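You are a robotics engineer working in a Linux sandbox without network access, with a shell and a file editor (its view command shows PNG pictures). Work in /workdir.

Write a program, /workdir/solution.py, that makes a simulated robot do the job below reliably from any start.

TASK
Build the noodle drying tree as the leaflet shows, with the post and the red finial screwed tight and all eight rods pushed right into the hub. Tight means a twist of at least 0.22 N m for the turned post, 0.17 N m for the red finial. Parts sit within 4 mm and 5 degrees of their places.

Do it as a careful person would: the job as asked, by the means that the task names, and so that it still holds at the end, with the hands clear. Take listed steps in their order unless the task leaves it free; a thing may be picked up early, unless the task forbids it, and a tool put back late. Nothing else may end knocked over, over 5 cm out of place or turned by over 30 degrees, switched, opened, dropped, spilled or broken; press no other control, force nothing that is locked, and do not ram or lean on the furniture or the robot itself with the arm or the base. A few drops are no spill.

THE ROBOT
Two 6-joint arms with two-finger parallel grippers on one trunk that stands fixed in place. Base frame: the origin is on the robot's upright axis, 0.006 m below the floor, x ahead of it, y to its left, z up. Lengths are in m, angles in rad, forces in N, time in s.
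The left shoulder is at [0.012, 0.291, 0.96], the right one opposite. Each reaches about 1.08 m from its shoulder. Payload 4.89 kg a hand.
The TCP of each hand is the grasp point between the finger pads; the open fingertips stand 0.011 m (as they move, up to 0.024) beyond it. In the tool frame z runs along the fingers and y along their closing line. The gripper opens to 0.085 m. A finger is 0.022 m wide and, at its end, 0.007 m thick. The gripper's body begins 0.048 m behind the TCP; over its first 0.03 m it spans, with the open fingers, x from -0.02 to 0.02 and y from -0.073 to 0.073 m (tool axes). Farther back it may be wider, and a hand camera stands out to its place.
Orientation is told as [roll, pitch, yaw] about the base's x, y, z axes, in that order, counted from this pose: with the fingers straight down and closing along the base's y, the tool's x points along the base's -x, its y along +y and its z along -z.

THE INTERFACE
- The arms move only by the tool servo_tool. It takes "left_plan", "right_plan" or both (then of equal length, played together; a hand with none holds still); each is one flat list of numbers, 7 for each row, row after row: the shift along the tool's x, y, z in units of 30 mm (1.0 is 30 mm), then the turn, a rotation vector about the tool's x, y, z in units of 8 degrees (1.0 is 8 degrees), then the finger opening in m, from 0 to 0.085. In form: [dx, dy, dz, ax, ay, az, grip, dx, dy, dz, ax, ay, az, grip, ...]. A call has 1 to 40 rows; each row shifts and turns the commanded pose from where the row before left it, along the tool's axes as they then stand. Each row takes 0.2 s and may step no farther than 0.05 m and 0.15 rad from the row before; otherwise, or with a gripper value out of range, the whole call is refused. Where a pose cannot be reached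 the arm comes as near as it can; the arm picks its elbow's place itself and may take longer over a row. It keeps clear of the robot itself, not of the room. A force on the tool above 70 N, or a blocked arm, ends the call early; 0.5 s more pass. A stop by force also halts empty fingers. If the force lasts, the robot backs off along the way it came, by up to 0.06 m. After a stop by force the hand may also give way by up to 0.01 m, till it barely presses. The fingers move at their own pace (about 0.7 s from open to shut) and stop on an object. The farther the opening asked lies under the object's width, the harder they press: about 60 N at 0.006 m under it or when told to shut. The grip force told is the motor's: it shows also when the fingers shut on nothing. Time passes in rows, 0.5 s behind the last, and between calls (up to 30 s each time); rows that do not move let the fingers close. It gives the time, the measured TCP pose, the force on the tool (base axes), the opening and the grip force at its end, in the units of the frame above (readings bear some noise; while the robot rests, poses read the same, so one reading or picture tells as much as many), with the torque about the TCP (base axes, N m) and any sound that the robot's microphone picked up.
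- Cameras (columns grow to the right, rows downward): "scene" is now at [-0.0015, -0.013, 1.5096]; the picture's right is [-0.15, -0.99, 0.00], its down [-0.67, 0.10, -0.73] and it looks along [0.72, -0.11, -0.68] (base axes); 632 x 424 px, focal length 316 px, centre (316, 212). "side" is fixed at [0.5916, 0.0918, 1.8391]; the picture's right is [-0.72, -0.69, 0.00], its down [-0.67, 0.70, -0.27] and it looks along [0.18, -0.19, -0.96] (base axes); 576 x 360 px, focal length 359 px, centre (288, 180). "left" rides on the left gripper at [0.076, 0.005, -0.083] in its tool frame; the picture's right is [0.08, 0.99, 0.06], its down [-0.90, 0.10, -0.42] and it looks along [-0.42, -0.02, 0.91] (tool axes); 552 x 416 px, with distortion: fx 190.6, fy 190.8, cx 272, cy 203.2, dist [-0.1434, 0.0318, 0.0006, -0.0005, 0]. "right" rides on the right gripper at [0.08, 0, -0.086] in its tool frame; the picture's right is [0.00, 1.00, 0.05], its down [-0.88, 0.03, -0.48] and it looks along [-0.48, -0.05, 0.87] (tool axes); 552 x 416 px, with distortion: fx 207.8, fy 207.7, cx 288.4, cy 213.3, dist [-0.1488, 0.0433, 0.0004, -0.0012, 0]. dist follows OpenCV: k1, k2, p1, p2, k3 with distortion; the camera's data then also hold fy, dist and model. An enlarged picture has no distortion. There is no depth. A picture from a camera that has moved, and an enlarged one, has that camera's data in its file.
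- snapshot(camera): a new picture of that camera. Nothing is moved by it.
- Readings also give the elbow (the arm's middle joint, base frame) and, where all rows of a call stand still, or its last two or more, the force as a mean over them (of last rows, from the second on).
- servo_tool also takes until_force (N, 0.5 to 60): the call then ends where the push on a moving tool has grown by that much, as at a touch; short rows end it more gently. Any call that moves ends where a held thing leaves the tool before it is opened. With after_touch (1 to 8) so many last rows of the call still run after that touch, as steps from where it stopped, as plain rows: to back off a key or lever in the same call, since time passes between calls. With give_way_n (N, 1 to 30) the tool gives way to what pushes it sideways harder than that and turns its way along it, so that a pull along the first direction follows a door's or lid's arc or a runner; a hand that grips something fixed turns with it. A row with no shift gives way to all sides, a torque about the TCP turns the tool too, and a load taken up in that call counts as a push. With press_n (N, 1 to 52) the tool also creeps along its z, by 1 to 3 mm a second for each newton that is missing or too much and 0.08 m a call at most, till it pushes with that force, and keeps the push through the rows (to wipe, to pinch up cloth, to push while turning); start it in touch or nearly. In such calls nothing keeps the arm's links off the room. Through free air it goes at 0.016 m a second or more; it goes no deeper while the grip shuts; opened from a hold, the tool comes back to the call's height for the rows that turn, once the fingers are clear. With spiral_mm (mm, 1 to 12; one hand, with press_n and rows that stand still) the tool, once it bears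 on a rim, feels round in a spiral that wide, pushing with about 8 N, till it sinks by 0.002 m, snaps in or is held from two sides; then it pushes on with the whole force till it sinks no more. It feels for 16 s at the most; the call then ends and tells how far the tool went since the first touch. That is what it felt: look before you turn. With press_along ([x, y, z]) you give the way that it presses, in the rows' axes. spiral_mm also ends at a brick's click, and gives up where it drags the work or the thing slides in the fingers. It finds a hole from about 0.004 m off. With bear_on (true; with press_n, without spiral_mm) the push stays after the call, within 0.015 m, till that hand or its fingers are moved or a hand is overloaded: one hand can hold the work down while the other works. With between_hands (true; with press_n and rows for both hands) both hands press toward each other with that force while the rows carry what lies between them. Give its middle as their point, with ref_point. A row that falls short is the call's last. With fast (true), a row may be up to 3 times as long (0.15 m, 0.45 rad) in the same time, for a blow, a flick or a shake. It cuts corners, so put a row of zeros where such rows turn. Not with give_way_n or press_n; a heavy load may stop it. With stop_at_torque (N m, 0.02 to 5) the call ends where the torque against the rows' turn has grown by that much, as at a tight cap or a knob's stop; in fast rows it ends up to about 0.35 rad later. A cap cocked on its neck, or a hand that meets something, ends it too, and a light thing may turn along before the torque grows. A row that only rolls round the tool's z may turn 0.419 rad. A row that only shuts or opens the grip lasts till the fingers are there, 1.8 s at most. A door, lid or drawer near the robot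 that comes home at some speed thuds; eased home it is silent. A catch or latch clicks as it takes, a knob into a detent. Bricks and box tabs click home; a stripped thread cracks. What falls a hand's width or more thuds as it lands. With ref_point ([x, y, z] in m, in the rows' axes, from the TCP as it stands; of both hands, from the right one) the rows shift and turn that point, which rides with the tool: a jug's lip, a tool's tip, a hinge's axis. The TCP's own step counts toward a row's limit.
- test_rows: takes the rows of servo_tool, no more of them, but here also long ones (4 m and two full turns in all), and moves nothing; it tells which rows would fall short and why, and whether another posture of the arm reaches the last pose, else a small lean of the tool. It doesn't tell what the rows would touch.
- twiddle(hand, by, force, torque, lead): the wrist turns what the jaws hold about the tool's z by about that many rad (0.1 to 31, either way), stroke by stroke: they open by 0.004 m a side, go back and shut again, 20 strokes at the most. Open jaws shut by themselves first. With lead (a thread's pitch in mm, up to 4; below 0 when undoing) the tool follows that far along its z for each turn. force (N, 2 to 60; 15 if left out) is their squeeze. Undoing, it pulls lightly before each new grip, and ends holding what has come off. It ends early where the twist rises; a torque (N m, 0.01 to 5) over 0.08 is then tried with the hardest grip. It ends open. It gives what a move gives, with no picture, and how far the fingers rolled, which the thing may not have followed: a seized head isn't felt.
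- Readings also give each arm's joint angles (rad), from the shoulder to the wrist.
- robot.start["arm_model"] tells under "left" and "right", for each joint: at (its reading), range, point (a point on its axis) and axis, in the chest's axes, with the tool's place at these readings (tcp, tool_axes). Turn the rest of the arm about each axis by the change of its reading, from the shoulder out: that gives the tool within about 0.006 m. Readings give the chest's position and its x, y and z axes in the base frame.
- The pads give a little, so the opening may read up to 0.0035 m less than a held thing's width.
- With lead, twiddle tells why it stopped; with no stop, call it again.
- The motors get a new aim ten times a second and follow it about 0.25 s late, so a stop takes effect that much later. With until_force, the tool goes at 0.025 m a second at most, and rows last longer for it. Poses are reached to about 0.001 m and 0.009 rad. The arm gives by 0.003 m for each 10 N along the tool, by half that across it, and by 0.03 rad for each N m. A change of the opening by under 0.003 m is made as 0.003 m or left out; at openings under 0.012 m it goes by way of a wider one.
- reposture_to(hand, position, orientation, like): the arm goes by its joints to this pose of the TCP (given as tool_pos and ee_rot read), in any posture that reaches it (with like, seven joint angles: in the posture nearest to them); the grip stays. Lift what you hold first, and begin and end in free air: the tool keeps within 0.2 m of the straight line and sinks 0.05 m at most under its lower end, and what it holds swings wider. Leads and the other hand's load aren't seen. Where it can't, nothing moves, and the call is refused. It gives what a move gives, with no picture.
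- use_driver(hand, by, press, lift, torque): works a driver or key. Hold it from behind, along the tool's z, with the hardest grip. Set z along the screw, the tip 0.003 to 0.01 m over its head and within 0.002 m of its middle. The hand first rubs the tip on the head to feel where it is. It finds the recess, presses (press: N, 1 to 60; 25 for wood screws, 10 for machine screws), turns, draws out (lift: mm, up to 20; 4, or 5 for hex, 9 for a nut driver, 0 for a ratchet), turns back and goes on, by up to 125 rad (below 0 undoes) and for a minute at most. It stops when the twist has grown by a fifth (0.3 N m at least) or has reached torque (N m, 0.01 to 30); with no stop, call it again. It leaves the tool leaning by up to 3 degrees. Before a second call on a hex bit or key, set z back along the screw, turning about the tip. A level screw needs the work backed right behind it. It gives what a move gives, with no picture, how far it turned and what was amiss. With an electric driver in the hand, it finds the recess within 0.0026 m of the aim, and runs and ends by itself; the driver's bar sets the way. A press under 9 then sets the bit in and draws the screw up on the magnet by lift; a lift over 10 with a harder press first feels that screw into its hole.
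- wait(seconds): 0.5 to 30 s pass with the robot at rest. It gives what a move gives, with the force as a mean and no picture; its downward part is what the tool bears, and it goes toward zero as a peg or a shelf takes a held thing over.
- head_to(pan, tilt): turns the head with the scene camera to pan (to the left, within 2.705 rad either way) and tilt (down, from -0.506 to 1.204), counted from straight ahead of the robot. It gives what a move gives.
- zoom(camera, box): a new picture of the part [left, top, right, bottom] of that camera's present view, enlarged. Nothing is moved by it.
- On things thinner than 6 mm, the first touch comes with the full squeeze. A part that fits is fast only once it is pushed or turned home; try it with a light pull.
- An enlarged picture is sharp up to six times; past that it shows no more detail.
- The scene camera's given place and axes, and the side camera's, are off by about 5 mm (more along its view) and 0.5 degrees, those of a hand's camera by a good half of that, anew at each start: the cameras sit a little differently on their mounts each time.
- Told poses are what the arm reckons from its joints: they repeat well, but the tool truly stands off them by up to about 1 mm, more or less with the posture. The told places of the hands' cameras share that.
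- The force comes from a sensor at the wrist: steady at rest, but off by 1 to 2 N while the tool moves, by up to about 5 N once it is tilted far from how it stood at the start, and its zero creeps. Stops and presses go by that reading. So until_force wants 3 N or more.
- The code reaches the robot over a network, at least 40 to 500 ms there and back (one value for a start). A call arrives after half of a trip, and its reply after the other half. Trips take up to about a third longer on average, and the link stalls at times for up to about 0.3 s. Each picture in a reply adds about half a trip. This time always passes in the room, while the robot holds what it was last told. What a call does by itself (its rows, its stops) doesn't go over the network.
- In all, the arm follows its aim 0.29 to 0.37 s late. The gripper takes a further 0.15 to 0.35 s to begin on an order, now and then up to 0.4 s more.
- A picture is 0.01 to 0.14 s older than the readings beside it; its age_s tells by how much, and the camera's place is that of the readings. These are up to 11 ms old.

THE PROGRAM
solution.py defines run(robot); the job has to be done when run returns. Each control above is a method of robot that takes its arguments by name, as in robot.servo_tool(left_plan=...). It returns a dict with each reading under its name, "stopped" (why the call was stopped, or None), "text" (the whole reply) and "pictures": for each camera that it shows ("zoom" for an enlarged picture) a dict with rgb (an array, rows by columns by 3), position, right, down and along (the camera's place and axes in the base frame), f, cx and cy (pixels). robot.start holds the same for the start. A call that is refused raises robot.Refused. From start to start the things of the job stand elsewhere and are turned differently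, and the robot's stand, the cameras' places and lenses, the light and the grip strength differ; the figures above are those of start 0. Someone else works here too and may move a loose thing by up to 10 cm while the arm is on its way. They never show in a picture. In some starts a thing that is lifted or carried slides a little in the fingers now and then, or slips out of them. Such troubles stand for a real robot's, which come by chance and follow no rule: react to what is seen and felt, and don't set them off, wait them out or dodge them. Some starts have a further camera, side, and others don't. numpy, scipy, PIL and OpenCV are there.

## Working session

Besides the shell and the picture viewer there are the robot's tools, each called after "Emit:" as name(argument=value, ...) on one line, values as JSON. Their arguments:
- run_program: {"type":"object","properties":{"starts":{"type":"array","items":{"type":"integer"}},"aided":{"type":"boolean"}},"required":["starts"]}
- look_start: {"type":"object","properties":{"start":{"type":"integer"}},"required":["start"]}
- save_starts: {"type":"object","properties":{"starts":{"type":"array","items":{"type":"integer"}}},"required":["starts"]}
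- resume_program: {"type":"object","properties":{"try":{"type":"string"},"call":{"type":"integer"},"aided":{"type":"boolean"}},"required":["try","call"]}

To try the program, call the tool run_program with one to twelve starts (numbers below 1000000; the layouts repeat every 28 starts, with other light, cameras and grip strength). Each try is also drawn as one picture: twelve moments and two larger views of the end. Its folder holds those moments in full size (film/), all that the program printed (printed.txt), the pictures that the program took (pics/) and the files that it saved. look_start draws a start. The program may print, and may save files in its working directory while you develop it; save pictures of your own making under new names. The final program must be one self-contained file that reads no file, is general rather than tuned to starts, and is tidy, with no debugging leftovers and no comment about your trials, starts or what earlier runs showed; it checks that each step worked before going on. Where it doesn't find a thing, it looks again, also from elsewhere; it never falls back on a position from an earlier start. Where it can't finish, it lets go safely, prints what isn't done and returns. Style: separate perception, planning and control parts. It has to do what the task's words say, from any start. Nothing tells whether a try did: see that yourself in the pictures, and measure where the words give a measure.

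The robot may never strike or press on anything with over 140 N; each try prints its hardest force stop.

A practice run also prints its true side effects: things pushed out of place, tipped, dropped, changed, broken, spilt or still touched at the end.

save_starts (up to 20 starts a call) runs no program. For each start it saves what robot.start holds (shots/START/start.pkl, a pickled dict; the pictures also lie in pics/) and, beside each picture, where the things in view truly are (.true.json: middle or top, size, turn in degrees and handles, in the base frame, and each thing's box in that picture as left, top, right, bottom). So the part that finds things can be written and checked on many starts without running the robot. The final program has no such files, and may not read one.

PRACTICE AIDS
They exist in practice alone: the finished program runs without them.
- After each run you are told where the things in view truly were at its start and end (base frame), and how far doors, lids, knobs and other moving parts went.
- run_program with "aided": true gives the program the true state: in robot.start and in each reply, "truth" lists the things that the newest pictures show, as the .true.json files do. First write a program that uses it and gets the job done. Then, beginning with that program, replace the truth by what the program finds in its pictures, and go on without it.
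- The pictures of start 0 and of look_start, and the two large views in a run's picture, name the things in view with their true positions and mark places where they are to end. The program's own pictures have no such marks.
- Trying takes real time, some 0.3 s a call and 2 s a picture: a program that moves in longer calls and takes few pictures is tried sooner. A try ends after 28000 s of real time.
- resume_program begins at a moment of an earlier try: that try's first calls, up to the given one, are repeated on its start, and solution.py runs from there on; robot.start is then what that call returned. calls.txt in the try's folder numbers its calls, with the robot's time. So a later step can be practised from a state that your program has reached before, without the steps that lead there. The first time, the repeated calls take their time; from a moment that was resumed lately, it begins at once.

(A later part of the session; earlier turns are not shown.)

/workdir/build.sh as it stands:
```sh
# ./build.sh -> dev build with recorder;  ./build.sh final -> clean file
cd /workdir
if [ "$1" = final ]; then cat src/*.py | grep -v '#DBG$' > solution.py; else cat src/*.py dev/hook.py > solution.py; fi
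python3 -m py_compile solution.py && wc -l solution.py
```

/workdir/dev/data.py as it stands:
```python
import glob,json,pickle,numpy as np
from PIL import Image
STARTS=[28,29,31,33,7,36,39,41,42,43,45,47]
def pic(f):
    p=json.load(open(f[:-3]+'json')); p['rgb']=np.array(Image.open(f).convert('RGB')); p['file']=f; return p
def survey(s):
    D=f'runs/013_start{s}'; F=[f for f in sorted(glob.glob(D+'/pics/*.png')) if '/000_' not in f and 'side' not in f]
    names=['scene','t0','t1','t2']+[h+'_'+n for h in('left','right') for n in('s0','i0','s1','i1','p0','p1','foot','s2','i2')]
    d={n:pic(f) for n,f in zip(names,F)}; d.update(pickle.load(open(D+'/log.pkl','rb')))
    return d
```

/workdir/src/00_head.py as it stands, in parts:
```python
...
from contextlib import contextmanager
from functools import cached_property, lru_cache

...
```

```bash
cd /workdir && cat src/60_job.py dev/hook.py dev/env.py dev/plan1.py
```

```text
class Job:
    """The leaflet's steps, in their order. A step that fails is tried again from what is then seen."""

    TRIES = 8

    def __init__(self, robot):
        self.rig = Rig(robot)
        self.bench = Bench(self.rig)
        self.hands, self.planner = Hands(self.bench), self.bench.planner

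    def steps(self):
        yield "finding the parts", self.bench.survey
        yield "screwing the post into the foot", self.fit_post
        yield "putting the hub on the post", self.fit_hub
        yield "screwing the finial on", self.fit_finial
        for number in range(1, 9):
            yield f"pushing rod {number} in", partial(self.fit_rods, number)
        yield "checking the rods", self.check_rods

    def part(self, name):
        return self.bench.named(name)[0]

    def socket_for(self, name, base, level, own_level, depth):
        """A socket where a level of the part meets a level of its base; all in mm of the table of kinds."""
        shape, base = self.part(name).shape, self.part(base)
        return Socket(base, motion((base.shape.level(level) - shape.level(own_level)) * UP), depth * shape.size / 1000)

    def holes(self):
        hub, rod = self.part("hub"), self.part("rod").shape
        return [Socket(hub, frame((0.0185 * rod.size + rod.half) * out + hub.shape.level(13) * UP, out, UP),
                       hub.shape.radius - 0.0185 * rod.size) for out in heading(np.arange(8) * np.pi / 4)]

    def filled(self):
        """The rods in the hub, by the numbers of their holes."""
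        return {round(bearing(place(part.pose)) / (np.pi / 4)) % 8: part
                for part in self.bench.mounted() if part.shape.name == "rod"}

    def screw_on(self, part, socket):
        if part.carrier is not socket.base:
            self.hands.start_thread(part, socket)
        self.hands.screw_down(part, socket)

    def fit_post(self):
        self.screw_on(self.part("post"), self.socket_for("post", "foot", 30, 12, 12))

    def fit_hub(self):
        self.hands.plug_in(self.part("hub"), [self.socket_for("hub", "post", 166.8, 0, 55.2)])

    def fit_finial(self):
        self.screw_on(self.part("finial"), self.socket_for("finial", "hub", 44, 0, 11.2))

    def fit_rods(self, count):
        """Adds rods, each next to those before, till the hub has so many."""
        while len(self.filled()) < count:
            filled = self.filled()
            holes = [hole for k, hole in enumerate(self.holes())
                     if k not in filled and (not filled or (k + 1) % 8 in filled or (k - 1) % 8 in filled)]
            held = [rod for rod in self.bench.named("rod") if rod.carrier in HANDS]
            rod = held[0] if held else self.choose_rod(holes)
            hole = self.hands.plug_in(rod, holes)
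            hand = min(HANDS, key=lambda hand: norm(place(self.rig.tools[hand]) - place(self.bench.where(rod))))
            self.bench.gap(rod, hole.pose, [self.rig.look(hand)])

    def choose_rod(self, holes):
        """The rod that is easiest to bring to one of the holes; turns the hub first if that helps much."""
        lying = [rod for rod in self.bench.named("rod") if rod.carrier is None]
        nearest = {min(lying, key=lambda rod: norm(place(rod.pose) - arm.base)) for arm in self.rig.arms.values()}
        costs = {rod: self.planner.pick(rod, holes).cost for rod in lying if rod in nearest}
        if min(costs.values()) > 8:
            costs = {rod: self.planner.pick(rod, holes).cost for rod in lying}
        rod = min(costs, key=costs.get)
        note("rod costs", np.array(list(costs.values())))  #DBG
        if costs[rod] > 6 and self.filled():
            self.bring_holes_round(rod, holes, costs[rod] - 3)
        return rod

    def bring_holes_round(self, rod, holes, worth):
        """Turns the hub, if that lowers the cost of fitting the rod to less than `worth`."""
        hub, costs = self.part("hub"), {}
        pose = hub.pose
        for angle in np.radians([45, -45, 90, -90, 135, -135]):
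            hub.pose = swung(pose, angle, np.zeros(3))
            costs[angle] = self.planner.pick(rod, holes).cost
        hub.pose = pose
        angles = sorted((angle for angle in costs if costs[angle] < worth), key=costs.get)
        note("turn costs", np.array(list(costs.values())))  #DBG
        if angles:
            handle, grip, angle = min(((handle, *self.planner.turning(handle, angles, place(self.bench.foot.pose)))
                                       for handle in self.filled().values()), key=lambda plan: plan[1].cost)
            note("turn", angle, grip.hand, grip.cost)  #DBG
            if grip.cost < HOPELESS:
                self.hands.turn_hub(handle, grip, angle)

    def check_rods(self):
        self.bench.go_home(*HANDS)
        views = [self.bench.look_at("scene", *self.bench.mounted())]
        for number, rod in self.filled().items():
            self.bench.gap(rod, self.holes()[number].pose, views)

    def take_stock(self):
        """After a mishap: notes what the hands have lost, and finds what is missing."""
        for part in self.bench.parts:
            if part.carrier in HANDS and self.rig.opening(part.carrier) < self.rig.asked[part.carrier] + 0.002:
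                part.pose, part.carrier, part.lost = self.bench.where(part), None, True
        for part in self.bench.parts:
            if part.lost:
                self.bench.find_again(part)

    def persist(self, step):
        for tries_left in reversed(range(self.TRIES)):
            try:
                self.take_stock()
                return step()
            except Trouble as trouble:
                note("TROUBLE", trouble)  #DBG
                if not tries_left:
                    raise

    def withdraw(self):
        """Lays down what the hands still hold and takes them out of the way."""
        for part in self.bench.parts:
            if part.carrier in HANDS:
                self.hands.lay_down(part)
        self.bench.go_home(*HANDS)


def run(robot):
    job = Job(robot)
    steps = list(job.steps())
    for index, (title, step) in enumerate(steps):
        note("=====", title, job.rig.reply["clock"])  #DBG
        try:
            job.persist(step)
        except Trouble as trouble:
            print(f"Stopped because {trouble}. Not done: {', '.join(title for title, _ in steps[index:])}.")
            break
    else:
        print("The noodle drying tree is built.")
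    job.withdraw()


# ---- development recorder ----
import pickle, time, traceback
_calls = []
def note(*items):
    def f(x):
        if isinstance(x, np.ndarray): return np.array2string(x, precision=3 if np.abs(x).max() < 1.3 else 1, suppress_small=True, max_line_width=300)
        if isinstance(x, (float, np.floating)): return "%.4g" % x
        if isinstance(x, (list, tuple)): return "(" + " ".join(map(f, x)) + ")"
        return str(x)
    _log.append("[%d] " % len(_calls) + " ".join(map(f, items)))
    if _echo: print(_log[-1])
_log, _echo = [], False
class _Recorder:
    def __init__(s, robot): s.robot, s.start, s.Refused = robot, robot.start, robot.Refused
    def __getattr__(s, name):
        def call(**kw):
            r = getattr(s.robot, name)(**kw)
            keep = dict(r); keep["pictures"] = {c: {**p, "rgb": cv2.imencode(".png", p["rgb"])[1]} for c, p in (r.get("pictures") or {}).items()}
            _calls.append((name, kw, keep))
            if "out of reach" in r.get("text", ""): note("OUT OF REACH")
            return r
        return call
_run = run
def run(robot):
    t0 = time.process_time()
    try: _run(_Recorder(robot))
    except Exception: note("CRASH", traceback.format_exc()[-700:])
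    finally:
        pickle.dump((dict(robot.start), _calls), open("record.pkl", "wb"))
        open("log.txt", "w").write("\n".join(_log) + "\n")
        for l in [l for l in _log if "TROUBLE" in l or "CRASH" in l][:6]: print(l if "CRASH" in l else l[:150])
        print("calls", len(_calls), "cpu", round(time.process_time() - t0))
import sys,glob,time; sys.path.insert(0,'/workdir'); sys.path.insert(0,'/workdir/dev')
from data import *
for _f in sorted(glob.glob('/workdir/src/*.py')): exec(compile(open(_f).read(),_f,'exec'))
np.set_printoptions(precision=4,suppress=True,linewidth=200)
def draw(view,parts,crop=None,size=460,edges=True):
    im=np.clip(view.rgb,0,255).astype(np.uint8); P=[]
    for p in parts:
        T=p.where(view.tools); P.append(view.project(apply(T,p.shape.outline(apply(inverse(T),view.eye),240)[0])))
    A=np.concatenate(P) if P else None
    lo,hi=(np.clip(A.min(0)-12,0,view.size-20).astype(int),np.clip(A.max(0)+12,20,view.size).astype(int)) if crop and P else (np.zeros(2,int),view.size)
    k=size/(hi-lo).max(); im=cv2.resize(im[lo[1]:hi[1],lo[0]:hi[0]],None,fx=k,fy=k,interpolation=cv2.INTER_CUBIC)
    dot=lambda q,c:cv2.circle(im,tuple(int(x) for x in np.clip(((q-lo+.5)*k-.5)*8,-1e5,1e5)),7,c,-1,cv2.LINE_AA,3)
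    for p,Q in zip(parts,P):
        for q in Q: dot(q,(255,0,255))
        e=find_edges(p,view,.0006) if edges else None
        if e:
            for q in view.project(apply(p.where(view.tools),e.points))[np.abs(edge_errors(p,view,e))<3]: dot(q,(0,255,255))
    return im
def sheet(ims,cols=4,f='/workdir/tmp/a.png'):
    h=max(i.shape[0] for i in ims); w=max(i.shape[1] for i in ims); M=np.zeros((h*-(-len(ims)//cols),w*min(cols,len(ims)),3),np.uint8)
    for k,i in enumerate(ims):
        if i.ndim==2: i=np.dstack([np.clip(i*255,0,255)]*3)
        M[k//cols*h:k//cols*h+i.shape[0],k%cols*w:k%cols*w+i.shape[1]]=i
    Image.fromarray(M).save(f)
def old(k): return View(pic('/workdir/runs/%s_start16/pics/%s.png'%tuple(k.split('/'))),Lens())
def ray(v,px): return unit(np.r_[(np.array(px)-v.centre)/v.focal,1])@v.pose[:3,:3].T
_r=run; exec(open('/workdir/dev/hook.py').read()); run=_r
from env import *
class FR: pass
def world(s):
    d=survey(s); tb,parts,sz,st=pickle.load(open(f'tmp/world{s}.pkl','rb')); r=FR()
    r.start={**st,'pictures':{c:pic(f'runs/013_start{s}/pics/000_{c}.png') for c in('scene',)+HANDS}}
    j=Job(r); j.bench.table.__dict__.update(tb); sh={n:Shape(n,sz) for n in KINDS}
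    j.bench.parts+=[Part(sh[n],p) for n,p in parts]; j.bench.foot=j.part('foot'); j.rig.tools=dict(j.rig.homes); return j
tilt=lambda T:int(np.degrees(np.arccos(min(1,-T[2,2]))))
for s in map(int,sys.argv[1:]) if sys.argv[1:] else STARTS:
    j=world(s); P=j.planner; t0=time.time(); out=[]
    for n,so in(('post',j.socket_for("post", "foot", 30, 12, 12)),('hub',j.socket_for("hub", "post", 166.8, 0, 55.2)),('finial',j.socket_for("finial", "hub", 44, 0, 11.2)),('rod',None)):
        p=j.part(n); S=[so] if so else j.holes(); g=P.pick(p,S)
        if g.hand is None: out.append(n+' NONE')
        else:
            out.append(f'| {n} {g.hand[0]} {g.cost:.1f} t{tilt(p.pose@g.pose)} z{(place(g.pose)[2]+p.shape.half)*1000:.0f}')
            for k in range(4):
                p.pose,p.carrier=inverse(g.pose),g.hand; j.rig.reply[g.hand+'_opening']=g.width
                c,_,T=j.hands.plan_mounting(p,S)
                if c<HANDOVER_COST+2: out.append(f'mount {c:.1f} t{tilt(T)}'); break
                try: o,g=P.handover(p,S); out.append(f'HO {g.cost:.1f}')
                except Trouble as e: out.append('noHO'); break
        if so: p.pose,p.carrier=so.pose,so.base
        if n in THREADS:
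            g,a=P.turning(p,(-3.,-2.2,-1.5,-.9),place(j.bench.foot.pose),8); out.append(f'scr {g.hand and g.hand[0]} {g.cost:.1f} {a} t{g.hand and tilt(j.bench.where(p)@g.pose)}')
    print(s,*out,round(time.time()-t0))
```

```bash
cd /workdir && sed -i 's/from functools import cached_property, lru_cache/from functools import cached_property, lru_cache, partial/' src/00_head.py && ./build.sh && cat last.sh && ls runs | tail -5 && df -h . | tail -1
```

```text
1755 solution.py
D=$(ls -d runs/* | tail -1); echo $D; tail -1 $D/calls.txt
013_start42
013_start43
013_start45
013_start47
013_start7
/dev/vda        252G  2.0G   80G   3% /
```

Emit:
run_program(starts=[16,43,28,31])

```text
start 16: the program ran to its end; ended at 129 s after 85 calls; force stops 0; side effects: long life milk carton tipped; long life milk carton was pushed out of place; picture: runs/014_start16/film.png
truly, at the start (base frame, m): marble foot middle [0.774, 0.184, 0.762], turned -60.0 degrees; eight-sided hub middle [0.925, -0.012, 0.769], turned -100.0 degrees; drying rod middle [0.664, 0.636, 0.771], turned 89.0 degrees; drying rod middle [0.663, 0.591, 0.771], turned 89.0 degrees; drying rod middle [0.663, 0.545, 0.771], turned 89.0 degrees; drying rod middle [0.655, 0.5, 0.771], turned 89.0 degrees; drying rod middle [0.803, -0.135, 0.771], turned 88.0 degrees; drying rod middle [0.806, -0.161, 0.771], turned 89.0 degrees; drying rod middle [0.805, -0.207, 0.771], turned 89.0 degrees; drying rod middle [0.805, -0.253, 0.771], turned 89.0 degrees; turned post middle [0.711, 0.337, 0.765], turned 78.0 degrees; red finial middle [0.786, -0.03, 0.762], turned -101.0 degrees; post block middle [0.763, 0.394, 0.759], turned -22.0 degrees; rod rest middle [0.806, -0.183, 0.759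], turned -91.0 degrees; rod rest middle [0.663, 0.569, 0.759], turned -91.0 degrees; long life milk carton middle [0.938, 0.487, 0.831], turned 156.0 degrees
truly, at the end (base frame, m): marble foot middle [0.935, 0.777, 0.841], turned 93.0 degrees; eight-sided hub middle [0.925, -0.012, 0.769], turned -100.0 degrees; drying rod middle [0.664, 0.636, 0.771], turned 89.0 degrees; drying rod middle [0.663, 0.591, 0.771], turned 89.0 degrees; drying rod middle [0.663, 0.545, 0.771], turned 89.0 degrees; drying rod middle [0.655, 0.5, 0.771], turned 89.0 degrees; drying rod middle [0.803, -0.135, 0.771], turned 88.0 degrees; drying rod middle [0.806, -0.161, 0.771], turned 89.0 degrees; drying rod middle [0.805, -0.207, 0.771], turned 89.0 degrees; drying rod middle [0.805, -0.253, 0.771], turned 89.0 degrees; turned post middle [0.873, 0.679, 0.793], turned 155.0 degrees; red finial middle [0.786, -0.03, 0.762], turned -101.0 degrees
Stopped because the tree is not where it was. Not done: screwing the post into the foot, putting the hub on the post, screwing the finial on, pushing rod 1 in, pushing rod 2 in, pushing rod 3 in, pushing rod 4 in, pushing rod 5 in, pushing rod 6 in, pushing rod 7 in, pushing rod 8 in, checking the rods.
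[66] TROUBLE the thread of the post did not catch
[68] TROUBLE the tree is not where it was
[70] TROUBLE the tree is not where it was
[72] TROUBLE the tree is not where it was
[74] TROUBLE the tree is not where it was
[76] TROUBLE the tree is not where it was
calls 85 cpu 15

start 43: the program ran to its end; ended at 444 s after 208 calls; force stops 1, the hardest at 113 N; side effects: tree knob is still touched; tree knob was turned back after it was tightened; picture: runs/014_start43/film.png
truly, at the start (base frame, m): marble foot middle [0.802, 0.225, 0.751], turned -59.0 degrees; eight-sided hub middle [0.914, 0.032, 0.758], turned -160.0 degrees; drying rod middle [0.646, 0.562, 0.76], turned 97.0 degrees; drying rod middle [0.659, 0.498, 0.76], turned 97.0 degrees; drying rod middle [0.665, 0.453, 0.76], turned 97.0 degrees; drying rod middle [0.671, 0.408, 0.76], turned 97.0 degrees; drying rod middle [0.889, -0.089, 0.76], turned 82.0 degrees; drying rod middle [0.882, -0.134, 0.76], turned 82.0 degrees; drying rod middle [0.876, -0.179, 0.76], turned 82.0 degrees; drying rod middle [0.87, -0.224, 0.76], turned 82.0 degrees; turned post middle [0.968, 0.401, 0.755], turned 107.0 degrees; red finial middle [0.806, 0.028, 0.751], turned -44.0 degrees; rod rest middle [0.662, 0.477, 0.748], turned -83.0 degrees; post block middle [0.868, 0.42, 0.748], turned -75.0 degrees; plum tomatoes tin middle [0.849, 0.559, 0.789], turned -93.0 degrees
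truly, at the end (base frame, m): marble foot middle [0.686, 0.4, 0.771], turned -61.0 degrees; eight-sided hub middle [0.686, 0.365, 0.966], turned -170.0 degrees; drying rod middle [0.667, 0.64, 0.742], turned -74.0 degrees; drying rod middle [0.696, 0.549, 0.76], turned 105.0 degrees; drying rod middle [0.709, 0.506, 0.76], turned 105.0 degrees; drying rod middle [0.719, 0.459, 0.762], turned 104.0 degrees; drying rod middle [0.889, -0.089, 0.76], turned 82.0 degrees; drying rod middle [0.882, -0.134, 0.76], turned 82.0 degrees; drying rod middle [0.876, -0.179, 0.76], turned 82.0 degrees; drying rod middle [0.87, -0.224, 0.76], turned 82.0 degrees; turned post middle [0.686, 0.38, 0.887], turned 9.0 degrees; red finial middle [0.687, 0.358, 1.012], turned -28.0 degrees; rod rest middle [0.7, 0.526, 0.748], turned -75.0 degrees; post block middle [0.868, 0.42, 0.748], turned -75.0 degrees; plum tomatoes tin middle [0.849, 0.559, 0.789], turned -93.0 degrees
Stopped because the tree is not where it was. Not done: screwing the finial on, pushing rod 1 in, pushing rod 2 in, pushing rod 3 in, pushing rod 4 in, pushing rod 5 in, pushing rod 6 in, pushing rod 7 in, pushing rod 8 in, checking the rods.
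[193] TROUBLE the thread of the finial did not catch
[195] TROUBLE the tree is not where it was
[197] TROUBLE the tree is not where it was
[199] TROUBLE the tree is not where it was
[201] TROUBLE the tree is not where it was
[203] TROUBLE the tree is not where it was
calls 208 cpu 18

start 28: the program ran to its end; ended at 430 s after 215 calls; force stops 1, the hardest at 89 N; side effects: tree hub is still touched; tree knob is still touched; tree knob was turned back after it was tightened; picture: runs/014_start28/film.png
truly, at the start (base frame, m): marble foot middle [0.792, -0.066, 0.76], turned 105.0 degrees; eight-sided hub middle [0.978, -0.266, 0.767], turned -57.0 degrees; drying rod middle [0.921, 0.318, 0.769], turned 101.0 degrees; drying rod middle [0.929, 0.277, 0.769], turned 101.0 degrees; drying rod middle [0.937, 0.235, 0.769], turned 101.0 degrees; drying rod middle [0.944, 0.194, 0.769], turned 101.0 degrees; drying rod middle [0.779, -0.415, 0.769], turned 103.0 degrees; drying rod middle [0.788, -0.455, 0.769], turned 103.0 degrees; drying rod middle [0.795, -0.477, 0.769], turned 103.0 degrees; drying rod middle [0.807, -0.535, 0.769], turned 103.0 degrees; turned post middle [1.067, 0.089, 0.764], turned -145.0 degrees; red finial middle [0.792, -0.237, 0.76], turned -178.0 degrees; rod rest middle [0.793, -0.474, 0.758], turned -77.0 degrees; tonic water can middle [0.76, -0.741, 0.804], turned 115.0 degrees
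truly, at the end (base frame, m): marble foot middle [0.803, -0.196, 0.765], turned -2.0 degrees; eight-sided hub middle [0.814, -0.195, 0.944], turned -101.0 degrees; drying rod middle [0.921, 0.318, 0.769], turned 101.0 degrees; drying rod middle [0.929, 0.277, 0.769], turned 101.0 degrees; drying rod middle [0.937, 0.235, 0.769], turned 101.0 degrees; drying rod middle [0.944, 0.194, 0.769], turned 101.0 degrees; drying rod middle [0.779, -0.415, 0.769], turned 103.0 degrees; drying rod middle [0.788, -0.455, 0.769], turned 103.0 degrees; drying rod middle [0.795, -0.477, 0.769], turned 103.0 degrees; drying rod middle [0.807, -0.535, 0.769], turned 103.0 degrees; turned post middle [0.809, -0.195, 0.871], turned 148.0 degrees; red finial middle [0.817, -0.194, 0.986], turned 175.0 degrees; rod rest middle [0.793, -0.474, 0.758], turned -77.0 degrees; post block middle [0.964, 0.091, 0.758], turned -153.0 degrees; leaflet middle [1.209, -0.134, 0.881], turned -98.0 degrees
Stopped because the tree is not where it was. Not done: screwing the finial on, pushing rod 1 in, pushing rod 2 in, pushing rod 3 in, pushing rod 4 in, pushing rod 5 in, pushing rod 6 in, pushing rod 7 in, pushing rod 8 in, checking the rods.
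[166] TROUBLE the hub did not go in
[200] TROUBLE the thread of the finial did not catch
[202] TROUBLE the tree is not where it was
[204] TROUBLE the tree is not where it was
[206] TROUBLE the tree is not where it was
[208] TROUBLE the tree is not where it was
calls 215 cpu 20

start 31: the program ran to its end; ended at 118 s after 80 calls; force stops 0; side effects: none; picture: runs/014_start31/film.png
truly, at the start (base frame, m): marble foot middle [0.828, 0.031, 0.752], turned -110.0 degrees; eight-sided hub middle [0.882, -0.15, 0.759], turned -89.0 degrees; drying rod middle [0.768, 0.38, 0.761], turned 119.0 degrees; drying rod middle [0.789, 0.342, 0.761], turned 119.0 degrees; drying rod middle [0.81, 0.304, 0.761], turned 119.0 degrees; drying rod middle [0.831, 0.266, 0.761], turned -61.0 degrees; drying rod middle [0.712, -0.25, 0.761], turned 106.0 degrees; drying rod middle [0.724, -0.291, 0.761], turned 106.0 degrees; drying rod middle [0.736, -0.333, 0.761], turned 106.0 degrees; drying rod middle [0.748, -0.375, 0.761], turned 106.0 degrees; turned post middle [1.037, 0.277, 0.756], turned 123.0 degrees; red finial middle [0.795, -0.179, 0.752], turned 19.0 degrees; rod rest middle [0.73, -0.311, 0.749], turned -74.0 degrees; rod rest middle [0.799, 0.324, 0.749], turned -61.0 degrees
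truly, at the end (base frame, m): marble foot middle [1.061, 0.305, 0.763], turned 36.0 degrees; eight-sided hub middle [0.882, -0.15, 0.759], turned -89.0 degrees; drying rod middle [0.768, 0.38, 0.761], turned 119.0 degrees; drying rod middle [0.789, 0.342, 0.761], turned 119.0 degrees; drying rod middle [0.81, 0.304, 0.761], turned 119.0 degrees; drying rod middle [0.831, 0.266, 0.761], turned -61.0 degrees; drying rod middle [0.712, -0.25, 0.761], turned 106.0 degrees; drying rod middle [0.724, -0.291, 0.761], turned 106.0 degrees; drying rod middle [0.736, -0.333, 0.761], turned 106.0 degrees; drying rod middle [0.748, -0.375, 0.761], turned 106.0 degrees; turned post middle [1.073, 0.317, 0.879], turned -62.0 degrees; red finial middle [0.795, -0.179, 0.752], turned 19.0 degrees; post block middle [0.991, 0.219, 0.749], turned -54.0 degrees; rod rest middle [0.799, 0.324, 0.749], turned -61.0 degrees; empty jam jar middle [0.962, 0.586, 0.784], turned -153.0 degrees; leaflet middle [1.104, -0.062, 0.866], turned -88.0 degrees
Stopped because the tree is not where it was. Not done: screwing the post into the foot, putting the hub on the post, screwing the finial on, pushing rod 1 in, pushing rod 2 in, pushing rod 3 in, pushing rod 4 in, pushing rod 5 in, pushing rod 6 in, pushing rod 7 in, pushing rod 8 in, checking the rods.
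[65] TROUBLE the thread of the post did not catch
[67] TROUBLE the tree is not where it was
[69] TROUBLE the tree is not where it was
[71] TROUBLE the tree is not where it was
[73] TROUBLE the tree is not where it was
[75] TROUBLE the tree is not where it was
calls 80 cpu 14
```

```bash
cd /workdir && cut -c1-260 runs/014_start16/log.txt | head -40
```

```text
[0] ===== finding the parts 0
[29] calibration [1.    0.996 1.    1.    1.    1.    0.996 1.    0.932 0.991 1.   ]
[43] survey 1.039 0.7467 ((foot [0.776 0.183 0.762]) (post [0.711 0.336 0.767]) (hub [ 0.927 -0.012  0.77 ]) (finial [ 0.788 -0.03   0.762])) 13
[43] ===== screwing the post into the foot 45.5
[43] take post left cost 5.167 at [-0.006  0.     0.017] [ 0.606 -0.053 -0.793] tool [ 0.796 -0.112 -0.595]
[45] lying post 0.8745 [1.043 0.427 0.558]
[48] reach left [1.075 0.467 0.636] [ 0.574 -0.301 -0.128] None
[49] closed -0.0007847 91.9 [ 0.5 -0.9  1.9]
[51] held post 0.8423 [-2.3  0.7 -0.6] [-0.004  0.017  0.005]
[51] mounting cost 3.057 [ 0.612 -0.112 -0.783]
[53] tree [0.878] [0.318 0.45  0.652]
[54] held post 0.8106 [-0.8 -0.3  5.6] [ 0.002 -0.    -0.002]
[57] joint [0.855 0.898 0.878 1.   ] [ 0.562 -0.257  0.944] [-0.296 -0.021  0.214]
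[63] push [ 2.  -0.3  4.9] [ 8.7 -2.7 -2.4] stopped in row 11 (left hand): the force on the tool changed by as muc
[64] first stroke 4.6 [-0.8 -9.6  6.5] None
[65] pull [-0.2  0.4  0.2] [  0.9 -10.1  -3.1] -0.8
[66] TROUBLE the thread of the post did not catch
[66] mounting cost 3.201 [ 0.634 -0.003 -0.774]
[68] tree [0.027] [-1.9  0.5  0. ]
[68] TROUBLE the tree is not where it was
[68] mounting cost 3.201 [ 0.634 -0.003 -0.774]
[70] tree [0.022] [-4.5  1.8  0.1]
[70] TROUBLE the tree is not where it was
[70] mounting cost 3.201 [ 0.634 -0.003 -0.774]
[72] tree [0.017] [-3.8  1.8  0. ]
[72] TROUBLE the tree is not where it was
[72] mounting cost 3.201 [ 0.634 -0.003 -0.774]
[74] tree [0.022] [-2.7  0.7  0.1]
[74] TROUBLE the tree is not where it was
[74] mounting cost 3.201 [ 0.634 -0.003 -0.774]
[76] tree [0.028] [-3.6  0.7  0.1]
[76] TROUBLE the tree is not where it was
[76] mounting cost 3.201 [ 0.634 -0.003 -0.774]
[78] tree [0.022] [-4.   1.9  0.1]
[78] TROUBLE the tree is not where it was
[78] mounting cost 3.201 [ 0.634 -0.003 -0.774]
[80] tree [0.017] [-4.3  1.6  0.1]
[80] TROUBLE the tree is not where it was
```

```bash
cd /workdir && cut -c1-220 runs/014_start43/log.txt | head -110
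```

```text
[0] ===== finding the parts 0
[29] calibration [1.    1.    1.    0.904 1.    1.    1.    0.982 1.    1.    0.992]
[44] survey 1.03 0.7361 ((foot [0.803 0.225 0.752]) (post [0.968 0.401 0.756]) (hub [0.915 0.032 0.759]) (finial [0.806 0.028 0.751])) 13
[44] ===== screwing the post into the foot 61.5
[44] take post left cost 4.706 at [-0.007 -0.001 -0.024] [ 0.79   0.069 -0.609] tool [ 0.121 -0.611 -0.783]
[46] lying post 0.8604 [0.3 1.8 1. ]
[48] reach left [0.3 1.8 1. ] [-0.056 -0.191 -0.697] None
[49] closed -9.449e-05 88.7 [-0.4 -0.3  0.2]
[51] held post 0.8356 [-0.2 -0.4  2.6] [ 0.003 -0.001 -0.004]
[51] mounting cost 3.419 [ 0.78   0.14  -0.609]
[53] tree [0.837] [-0.112 -0.053 -0.142]
[54] held post 0.9318 [-1.9  0.6  3.7] [-0.003  0.011  0.002]
[57] joint [0.866 0.689 0.86  0.671] [ 0.323 -0.262 -0.629] [-0.234  0.065 -0.109]
[60] push [1.7 0.2 5. ] [ 2.5  1.4 -1.3] stopped in row 11 (left hand): the force on the tool changed by as muc
[61] first stroke 4.699 [ 4.6 -4.6  4.1] None
[62] pull [0.1 0.  0. ] [ 3.8 -4.4 -4.1] -0.4
[65] screw left 0.02 -3
[67] tree [0.864 0.89 ] [0.201 0.113 0.027]
[69] reach left [0.201 0.113 0.027] [ 0.454 -0.355  0.374] None
[74] closed -0.0001367 24.9 [-0.7 -0.4  0.4]
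[75] stroke -3.001 0.02919 [-7.4 -0.4  0.4] None
[81] closed -0.0001367 18.9 [-2.2  1.4  0.3]
[82] stroke -3.008 0.02754 [-4.4 -1.5  0.2] None
[87] closed -0.0001367 18.5 [-2.4  1.3  0.9]
[88] stroke -3.001 0.02767 [-4.4 -0.3  0.7] None
[92] closed -0.0001367 25.5 [-0.3  0.5  0.2]
[93] stroke -3.002 0.02484 [-6.7 -1.2  0.4] None
[98] closed -0.0001367 17.4 [-0.8  0.4  0.3]
[99] stroke -3.009 0.02114 [-4.1 -3.7  0.5] None
[105] closed -0.0001367 18.4 [-1.5  2.3  0.6]
[106] stroke -3.006 0.03296 [-6.4 -1.  -0.1] None
[112] closed -0.0001367 25.9 [-0.4  0.2  0.3]
[113] stroke -3.004 0.06027 [-2.6 -2.7  0.4] None
[117] closed -0.0005367 18.9 [-2.1  0.9  0.8]
[118] stroke -3.001 0.01892 [-4.1 -0.9  0.1] None
[122] closed -0.0001367 25.8 [-0.6  0.2  0.4]
[123] stroke -2.886 -0.1001 [-1.   1.1  0. ] stopped in row 22 (left hand): the torque grew by the amount asked; the commande
[124] closed -0.0001367 91.3 [0.  0.2 0.3]
[125]   twist 0.03995 -2.88
[127]   twist 0.1894 -2.884
[129]   twist 0.1899 -2.896
[131]   twist 0.21 -2.906
[133]   twist 0.1994 -2.919
[135]   twist 0.2099 -2.932
[137]   twist 0.2101 -2.945
[139]   twist 0.1999 -2.957
[141]   twist 0.2 -2.968
[143]   twist 0.1999 -2.978
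[145]   twist 0.2099 -2.993
[147]   twist 0.2201 -3.006
[149]   twist 0.2203 -3.018
[151]   twist 0.3902 -3.023
[153] ===== putting the hub on the post 331.3
[153] take hub left cost 3.783 at [-0.009  0.     0.029] [ 0.5    0.    -0.866] tool [ 0.469  0.171 -0.866]
[155] lying hub 0.9016 [-0.196 -0.565 -0.909]
[157] reach left [-0.143 -0.45  -0.882] [-0.261 -0.378 -0.618] None
[158] closed 0.0004789 89.8 [-2.   0.9  0.6]
[160] held hub 0.9716 [-0.262 -0.089  0.459] [ 0.001  0.002 -0.002]
[160] mounting cost 1.301 [ 0.488  0.117 -0.865]
[162] tree [0.896 0.731] [-0.245 -0.187  0.124]
[163] held hub 0.9507 [ 0.76  -0.144  0.611] [0.    0.001 0.003]
[166] joint [0.937 0.937 0.623 0.498] [0.369 0.395 0.458] [ 0.605  0.479 -0.321]
[170] push [-0.4 -0.5  5.9] [-1.   0.2 -0.2] stopped in row 21 (left hand): the force on the tool changed by as muc
[171] push [-0.94  -0.28  -0.038] [-0.8 -1.   6.3] None
[173] ===== screwing the finial on 377.9
[173] take finial left cost 1.245 at [-0.002 -0.002  0.011] [ 0.183  0.183 -0.966] tool [ 0.182  0.183 -0.966]
[175] lying finial 0.9831 [-0.341 -0.072 -0.501]
[179] reach left [-0.373 -0.02  -0.498] [-0.617  0.414  0.059] None
[180] closed -0.000333 89.4 [-0.9  0.2  0.7]
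[182] held finial 0.8107 [0.576 0.289 0.475] [ 0.002  0.025 -0.002]
[182] mounting cost 0.8304 [ 0.125  0.254 -0.959]
[184] tree [0.671 0.337 0.917] [-0.54  -0.225  0.018]
[185] held finial 0.7407 [ 0.199 -0.67  -0.313] [ 0.006 -0.003 -0.004]
[188] joint [0.776 0.733 0.871 0.716] [-0.237  0.129 -0.187] [-0.4    0.174  0.216]
[190] push [0.4 0.1 7.8] [-1.6  0.4  0.5] stopped in row 8 (left hand): the force on the tool changed by as much
[191] first stroke 7.737 [-0.8 -1.3  7. ] None
[192] pull [-0.2  0.1  0. ] [-0.2 -2.1 -1.2] 0.4
[193] TROUBLE the thread of the finial did not catch
[193] mounting cost 0.8336 [ 0.046  0.285 -0.958]
[195] tree [0.2   0.095 0.154] [0.4 1.9 0.7]
[195] TROUBLE the tree is not where it was
[195] mounting cost 0.8336 [-0.023  0.287 -0.958]
[197] tree [0.192 0.116 0.167] [1.9 2.5 0.4]
[197] TROUBLE the tree is not where it was
[197] mounting cost 0.8336 [ 0.267 -0.109 -0.958]
[199] tree [0.142 0.154 0.109] [ 3.4 -1.8  0.6]
[199] TROUBLE the tree is not where it was
[199] mounting cost 0.8336 [ 0.231 -0.172 -0.958]
[201] tree [0.2   0.143 0.16 ] [ 3.3 -2.5  0.9]
[201] TROUBLE the tree is not where it was
[201] mounting cost 0.8336 [ 0.276  0.085 -0.958]
[203] tree [0.167 0.051 0.147] [3.5 2.3 0.4]
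[203] TROUBLE the tree is not where it was
[203] mounting cost 0.8336 [ 0.025  0.287 -0.958]
[205] tree [0.179 0.198 0.146] [2.7 4.2 0.9]
[205] TROUBLE the tree is not where it was
[205] mounting cost 0.8336 [ 0.274  0.091 -0.958]
[207] tree [0.171 0.078 0.141] [ 6.1  1.8 -0.1]
[207] TROUBLE the tree is not where it was
[208] CRASH ithdraw
    self.hands.lay_down(part)
    ~~~~~~~~~~~~~~~~~~~^^^^^^
  File "solution.py", line 1577, in lay_down
    self.bench.go(hand, motion(0.03 * UP) @ pose)
    ~~~~~~~~~~~~~^^^^^^^^^^^^^^^^^^^^^^^^^^^^^^^^
  File "solution.py", line 1174, in go
    self.rig.travel(hand, self.planner.route(hand, pose))
    ~~~~~~~~~~~~~~~^^^^^^^^^^^^^^^^^^^^^^^^^^^^^^^^^^^^^^
  File "solution.py", line 1130, in travel
    raise Trouble(f"the {hand} hand was stopped on its way: {stop}")
```

View /workdir/runs/014_start43/film.png

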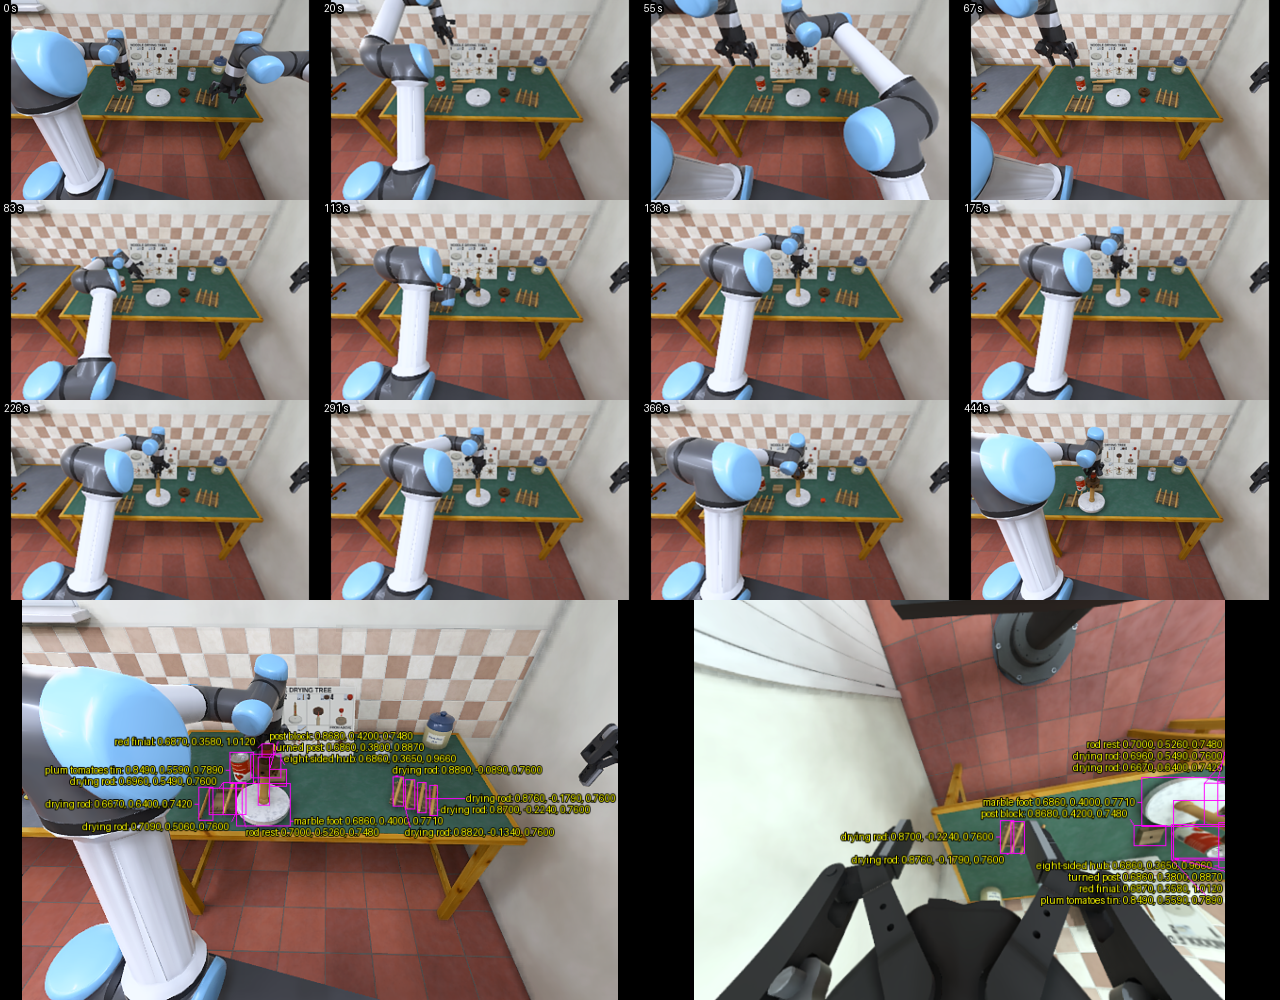

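```bash
cd /workdir && grep -v "twist\|stroke -\|closed" runs/014_start28/log.txt | cut -c1-200 | head -70; grep "twist\|stroke -" runs/014_start28/log.txt | cut -c1-100 | tail -22;  cut -c1-200 runs/014_start31/log.txt | head -20
```

```text
[0] ===== finding the parts 0
[29] calibration [1.    1.    1.    1.    0.992 1.    1.    1.    1.    1.    0.991]
[56] survey 0.9315 0.7479 ((foot [ 0.792 -0.066  0.762]) (post [1.066 0.09  0.766]) (hub [ 0.978 -0.265  0.769]) (finial [ 0.793 -0.237  0.762])) 13
[56] ===== screwing the post into the foot 78.3
[56] take post left cost 11.51 at [-0.015 -0.007  0.033] [ 0.785  0.366 -0.5  ] tool [ 0.629 -0.001 -0.778]
[58] lying post 0.9578 [ 0.325 -0.472 -0.988]
[60] reach left [ 0.289 -0.296 -0.905] [-0.867  1.048 -0.353] None
[63] held post 0.9024 [ 0.1 -0.   2.4] [ 0.002  0.018 -0.004]
[63] mounting cost 6.027 [ 0.439 -0.757 -0.484]
[65] tree [0.871] [ 0.055 -0.48  -1.048]
[66] held post 0.8903 [-0.419 -0.412  0.056] [0.002 0.002 0.002]
[69] joint [0.921 0.918 0.866 0.744] [ 0.161  0.349 -0.481] [-0.234 -0.157 -0.089]
[72] push [ 0.4 -0.5  4.5] [ 0.9 -4.6  0.2] stopped in row 10 (left hand): the force on the tool changed by as muc
[73] first stroke 4.34 [ 2.6 -5.1  5.7] None
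[74] pull [ 0.  -0.1  0.1] [ 2.5 -4.9 -4.7] -0.2
[77] screw right 0.02 -3
[80] tree [0.867 0.902] [0.664 1.286 1.245]
[83] reach right [0.664 1.286 1.245] [ 0.015 -0.582 -0.989] None
[145] ===== putting the hub on the post 289.1
[145] take hub right cost 2.962 at [-0.002  0.002  0.028] [ 0.092 -0.092 -0.991] tool [ 0.13  -0.026 -0.991]
[147] lying hub 1 [-0.055 -1.223 -0.935]
[149] reach right [-0.018 -1.246 -0.932] [0.173 0.648 0.317] None
[152] held hub 0.962 [ 0.105 -0.448  0.232] [ 0.004 -0.005  0.   ]
[152] mounting cost 1.042 [ 0.063  0.109 -0.992]
[154] tree [0.66  0.566] [-0.207 -0.416  0.591]
[155] held hub 0.9241 [-0.059  0.102 -0.386] [ 0.    -0.002  0.   ]
[158] joint [0.93  0.924 0.407 0.292] [ 0.224  0.241 -0.664] [ 0.204  0.527 -0.573]
[164] push [-0.2  0.6 31.7] [-0.8 -0.7 -0.3] stopped in row 21 (right hand): the force on the tool changed by as mu
[165] push [-0.1  0.1  9.3] [-2.7 -3.2 -0.3] stopped in row 22 (right hand): the force on the tool changed by as mu
[166] TROUBLE the hub did not go in
[166] mounting cost 1.05 [ 0.08   0.095 -0.992]
[168] tree [0.67  0.551] [-0.1   -0.06   0.392]
[169] held hub 0.9241 [-0.037 -0.09  -0.423] [-0.001  0.001 -0.001]
[172] joint [0.918 0.911 0.449 0.197] [-0.064  0.105  0.207] [ 0.243  0.12  -0.405]
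[179] push [-0.8 -0.7  3.8] [0.7 0.7 0.5] stopped in row 20 (right hand): the force on the tool changed by as mu
[180] push [-0.655 -0.798 -0.12 ] [ 0.1 -0.1  1.1] stopped in row 7 (right hand): the force on the tool changed by as muc
[182] ===== screwing the finial on 360.8
[182] take finial right cost 1.363 at [0.    0.    0.016] [ 0.  0. -1.] tool [-0.001  0.    -1.   ]
[184] lying finial 1 [ 0.213 -0.406 -1.278]
[186] reach right [ 0.215 -0.41  -1.279] [-0.137  0.086  0.032] None
[189] held finial 0.904 [-0.128 -0.059  0.496] [ 0.     0.026 -0.001]
[189] mounting cost 0.7502 [-0.006  0.025 -1.   ]
[191] tree [0.606 0.458 0.824] [-0.522 -0.235 -0.13 ]
[192] held finial 0.9023 [ 0.374 -0.324 -0.419] [ 0.002  0.005 -0.001]
[195] joint [0.92  0.914 0.763 0.568] [ 0.026  0.373 -0.441] [ 0.021 -0.082  0.059]
[197] push [-0.1  1.   6.5] [-0.5  0.7  0.8] stopped in row 8 (right hand): the force on the tool changed by as muc
[198] first stroke 6.342 [-1.1 -0.5  5.8] None
[199] pull [-0.1  0.   0.1] [-0.9 -0.1 -2.9] 0.2
[200] TROUBLE the thread of the finial did not catch
[200] mounting cost 0.7502 [-0.007  0.032 -0.999]
[202] tree [0.182 0.06  0.155] [ 0.877 -0.805  0.647]
[202] TROUBLE the tree is not where it was
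[202] mounting cost 0.7502 [ 0.013 -0.03  -0.999]
[204] tree [0.166 0.022 0.17 ] [2.5 1.1 0.4]
[204] TROUBLE the tree is not where it was
[204] mounting cost 0.7502 [ 0.031  0.01  -0.999]
[206] tree [0.179 0.118 0.091] [-0.6  1.5  1.9]
[206] TROUBLE the tree is not where it was
[206] mounting cost 0.7502 [-0.004  0.032 -0.999]
[208] tree [0.196 0.054 0.135] [-1.4 -0.9  0.4]
[208] TROUBLE the tree is not where it was
[208] mounting cost 0.7502 [ 0.031  0.009 -0.999]
[210] tree [0.158 0.054 0.079] [-0.7  1.7  1.8]
[210] TROUBLE the tree is not where it was
[210] mounting cost 0.7502 [ 0.001  0.033 -0.999]
[212] tree [0.177 0.046 0.109] [-1.2 -1.4  0.5]
[212] TROUBLE the tree is not where it was
[212] mounting cost 0.7502 [ 0.012 -0.03  -0.999]
[214] tree [0.152 0.063 0.139] [-2.1 -0.5  1.5]
[214] TROUBLE the tree is not where it was
[87] stroke -3.001 0.01178 [-3.8 -5.3  0. ] None
[92] stroke -3.001 0.01977 [-4.5 -5.3  0.6] None
[97] stroke -3.004 0.01387 [-2.9 -5.   0.3] None
[104] stroke -2.997 0.01412 [-0.6 -3.4  0.1] None
[109] stroke -3.003 0.03203 [-1.5 -3.3  0.5] None
[118] stroke -3.003 0.03071 [-0.4 -2.7  0.3] None
[124] stroke -3.001 0.03071 [-2.1 -3.2  0.3] None
[129] stroke -0.3694 -0.1505 [-1.   0.8  0.5] stopped in row 4 (right hand): the torque grew by the 
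[131]   twist -0.1403 -0.3654
[133]   twist 0.1497 -0.3694
[135]   twist 0.1197 -0.3834
[137]   twist 0.1299 -0.3974
[139]   twist 0.2 -0.4074
[141]   twist 0.3 -0.4144
[143]   twist 0.36 -0.4234
[0] ===== finding the parts 0
[29] calibration [1.    1.    1.    1.    0.988 1.    1.    0.992 1.    1.    0.967]
[43] survey 0.9872 0.7362 ((foot [0.829 0.031 0.751]) (post [1.037 0.277 0.755]) (hub [ 0.882 -0.151  0.758]) (finial [ 0.796 -0.18   0.751])) 13
[43] ===== screwing the post into the foot 53.2
[43] take post left cost 4.945 at [-0.006  0.     0.032] [ 0.609  0.    -0.793] tool [ 0.436 -0.672 -0.599]
[45] lying post 0.9838 [ 0.063 -0.185  0.483]
[47] reach left [ 0.296 -0.06   0.608] [-0.349 -0.44   0.607] None
[48] closed 0.002083 61.7 [0.  1.1 2.9]
[50] held post 0.8535 [-1.136 -0.38  -0.295] [-0.    -0.013 -0.   ]
[50] mounting cost 3.257 [ 0.596  0.052 -0.801]
[52] tree [0.881] [1.09  0.157 0.671]
[53] held post 0.9306 [-2.8  0.4  3. ] [-0.001  0.038  0.001]
[56] joint [0.939 1.    0.888 0.716] [ 0.19   0.111 -0.113] [-0.384 -0.035  0.405]
[62] push [1.  0.2 3.1] [ 3.4  0.1 -2.5] stopped in row 12 (left hand): the force on the tool changed by as muc
[63] first stroke 2.688 [ 1.7 -2.8  5.4] None
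[64] pull [0.1 0.  0. ] [ 2.  -3.5 -2.3] -2
[65] TROUBLE the thread of the post did not catch
[65] mounting cost 3.439 [ 0.633 -0.    -0.774]
[67] tree [0.083] [-5.2  1.  -0.4]
[67] TROUBLE the tree is not where it was
```

```bash
cd /workdir && cat > dev/rec.py <<'EOF'
# usage: python3 dev/rec.py RUN a b [chars]  -> prints calls a..b (log index = number of calls made so far)
import sys,pickle,numpy as np
st,C=pickle.load(open(f'runs/{sys.argv[1]}/record.pkl','rb')); n=int(sys.argv[4]) if sys.argv[4:] else 0
for i in range(int(sys.argv[2]),int(sys.argv[3])+1):
    name,kw,r=C[i-1]; h='left' if 'left_plan' in kw else 'right' if 'right_plan' in kw else None
    if not h: print(i,name,kw); continue
    P=np.reshape(kw[h+'_plan'],(-1,7)); o={k:v for k,v in kw.items() if 'plan' not in k and k!='press_along'}
    print(i,h[0],len(P),np.round(P[:,:3].sum(0)*30,1),np.round(P[:,3:6].sum(0)*.1396,3),round(P[-1,6],4),o or '','| t',r['clock'],r[h+'_tool_pos'],r[h+'_ft_force'],r[h+'_moment'],r[h+'_opening'],r[h+'_finger_force'],(r['stopped'] or '')[:n or 25])
    if n: print('     ',[l for l in r['text'].split('\n') if not l.startswith(('left_','right_','chest','clock','head'))])
EOF
python3 dev/rec.py 014_start43 58 64 400; python3 dev/rec.py 014_start43 123 123 400
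```

```text
58 l 3 [ 9.1 -0.3  5.8] [ 0.003 -0.006  0.006] 0.0229  | t 104.9 [0.7889, 0.2231, 0.8622] [-2.6, 1.1, 0.0] [-0.12, -0.03, -0.18] 0.03 85.7 
      ["left joints allow a turn about the tool's z of: [3.142, -2.793]"]
59 l 2 [-0.3  0.1 -0.1] [-0.004  0.001 -0.   ] 0.0229  | t 106.2 [0.789, 0.223, 0.8623] [-2.8, 1.1, -0.4] [-0.13, -0.08, -0.2] 0.03 85.7 
      ["left joints allow a turn about the tool's z of: [3.142, -2.793]"]
60 l 16 [15.4 -0.2 11.4] [-0.  0.  0.] 0.0229 {'until_force': 5} | t 109.3 [0.7907, 0.2234, 0.8521] [2.5, 1.4, -1.3] [-0.31, -0.07, -0.15] 0.03 85.4 stopped in row 11 (left hand): the force on the tool changed by as much as was asked; the commanded pose now lies on the row's line, as far along as the tool got
      ["left joints allow a turn about the tool's z of: [3.142, -2.793]", "stopped in row 11 (left hand): the force on the tool changed by as much as was asked; the commanded pose now lies on the row's line, as far along as the tool got"]
61 l 16 [-0.3 12.2  0.4] [ 0.72  -0.002  0.54 ] 0.0229 {'stop_at_torque': 0.25, 'press_n': 6} | t 113.4 [0.7931, 0.2328, 0.8518] [4.6, -4.6, 4.1] [-0.34, 0.02, 0.11] 0.03 84.4 
      ["left joints allow a turn about the tool's z of: [2.443, -3.665]"]
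62 l 7 [-4.  0. -3.] [-0. -0. -0.] 0.0229  | t 115.8 [0.7932, 0.2328, 0.8518] [3.8, -4.4, -4.1] [-0.33, -0.18, 0.07] 0.03 85.4 
      ["left joints allow a turn about the tool's z of: [2.443, -3.665]"]
63 l 1 [ 2.4 -0.   1.8] [-0. -0. -0.] 0.0229  | t 117.0 [0.7932, 0.2328, 0.8518] [3.8, -4.4, 0.3] [-0.31, -0.1, 0.08] 0.03 85.3 
      ["left joints allow a turn about the tool's z of: [2.443, -3.665]"]
64 l 3 [ 0. -0. -0.] [-0. -0. -0.] 0.041  | t 119.4 [0.7932, 0.2327, 0.8518] [-1.9, 0.0, -0.1] [-0.03, -0.09, 0.1] 0.0408 0.5 
      ["left joints allow a turn about the tool's z of: [2.443, -3.665]"]
123 l 22 [-0.9 -0.3  0.6] [0.    0.    2.999] 0.0155 {'stop_at_torque': 0.12} | t 290.7 [0.8023, 0.2256, 0.9614] [-1.0, 1.1, 0.0] [0.03, -0.04, -0.11] 0.0184 25.6 stopped in row 22 (left hand): the torque grew by the amount asked; the commanded pose is now the measured one
      ["left joints allow a turn about the tool's z of: [1.222, -4.712]", 'stopped in row 22 (left hand): the torque grew by the amount asked; the commanded pose is now the measured one']
```

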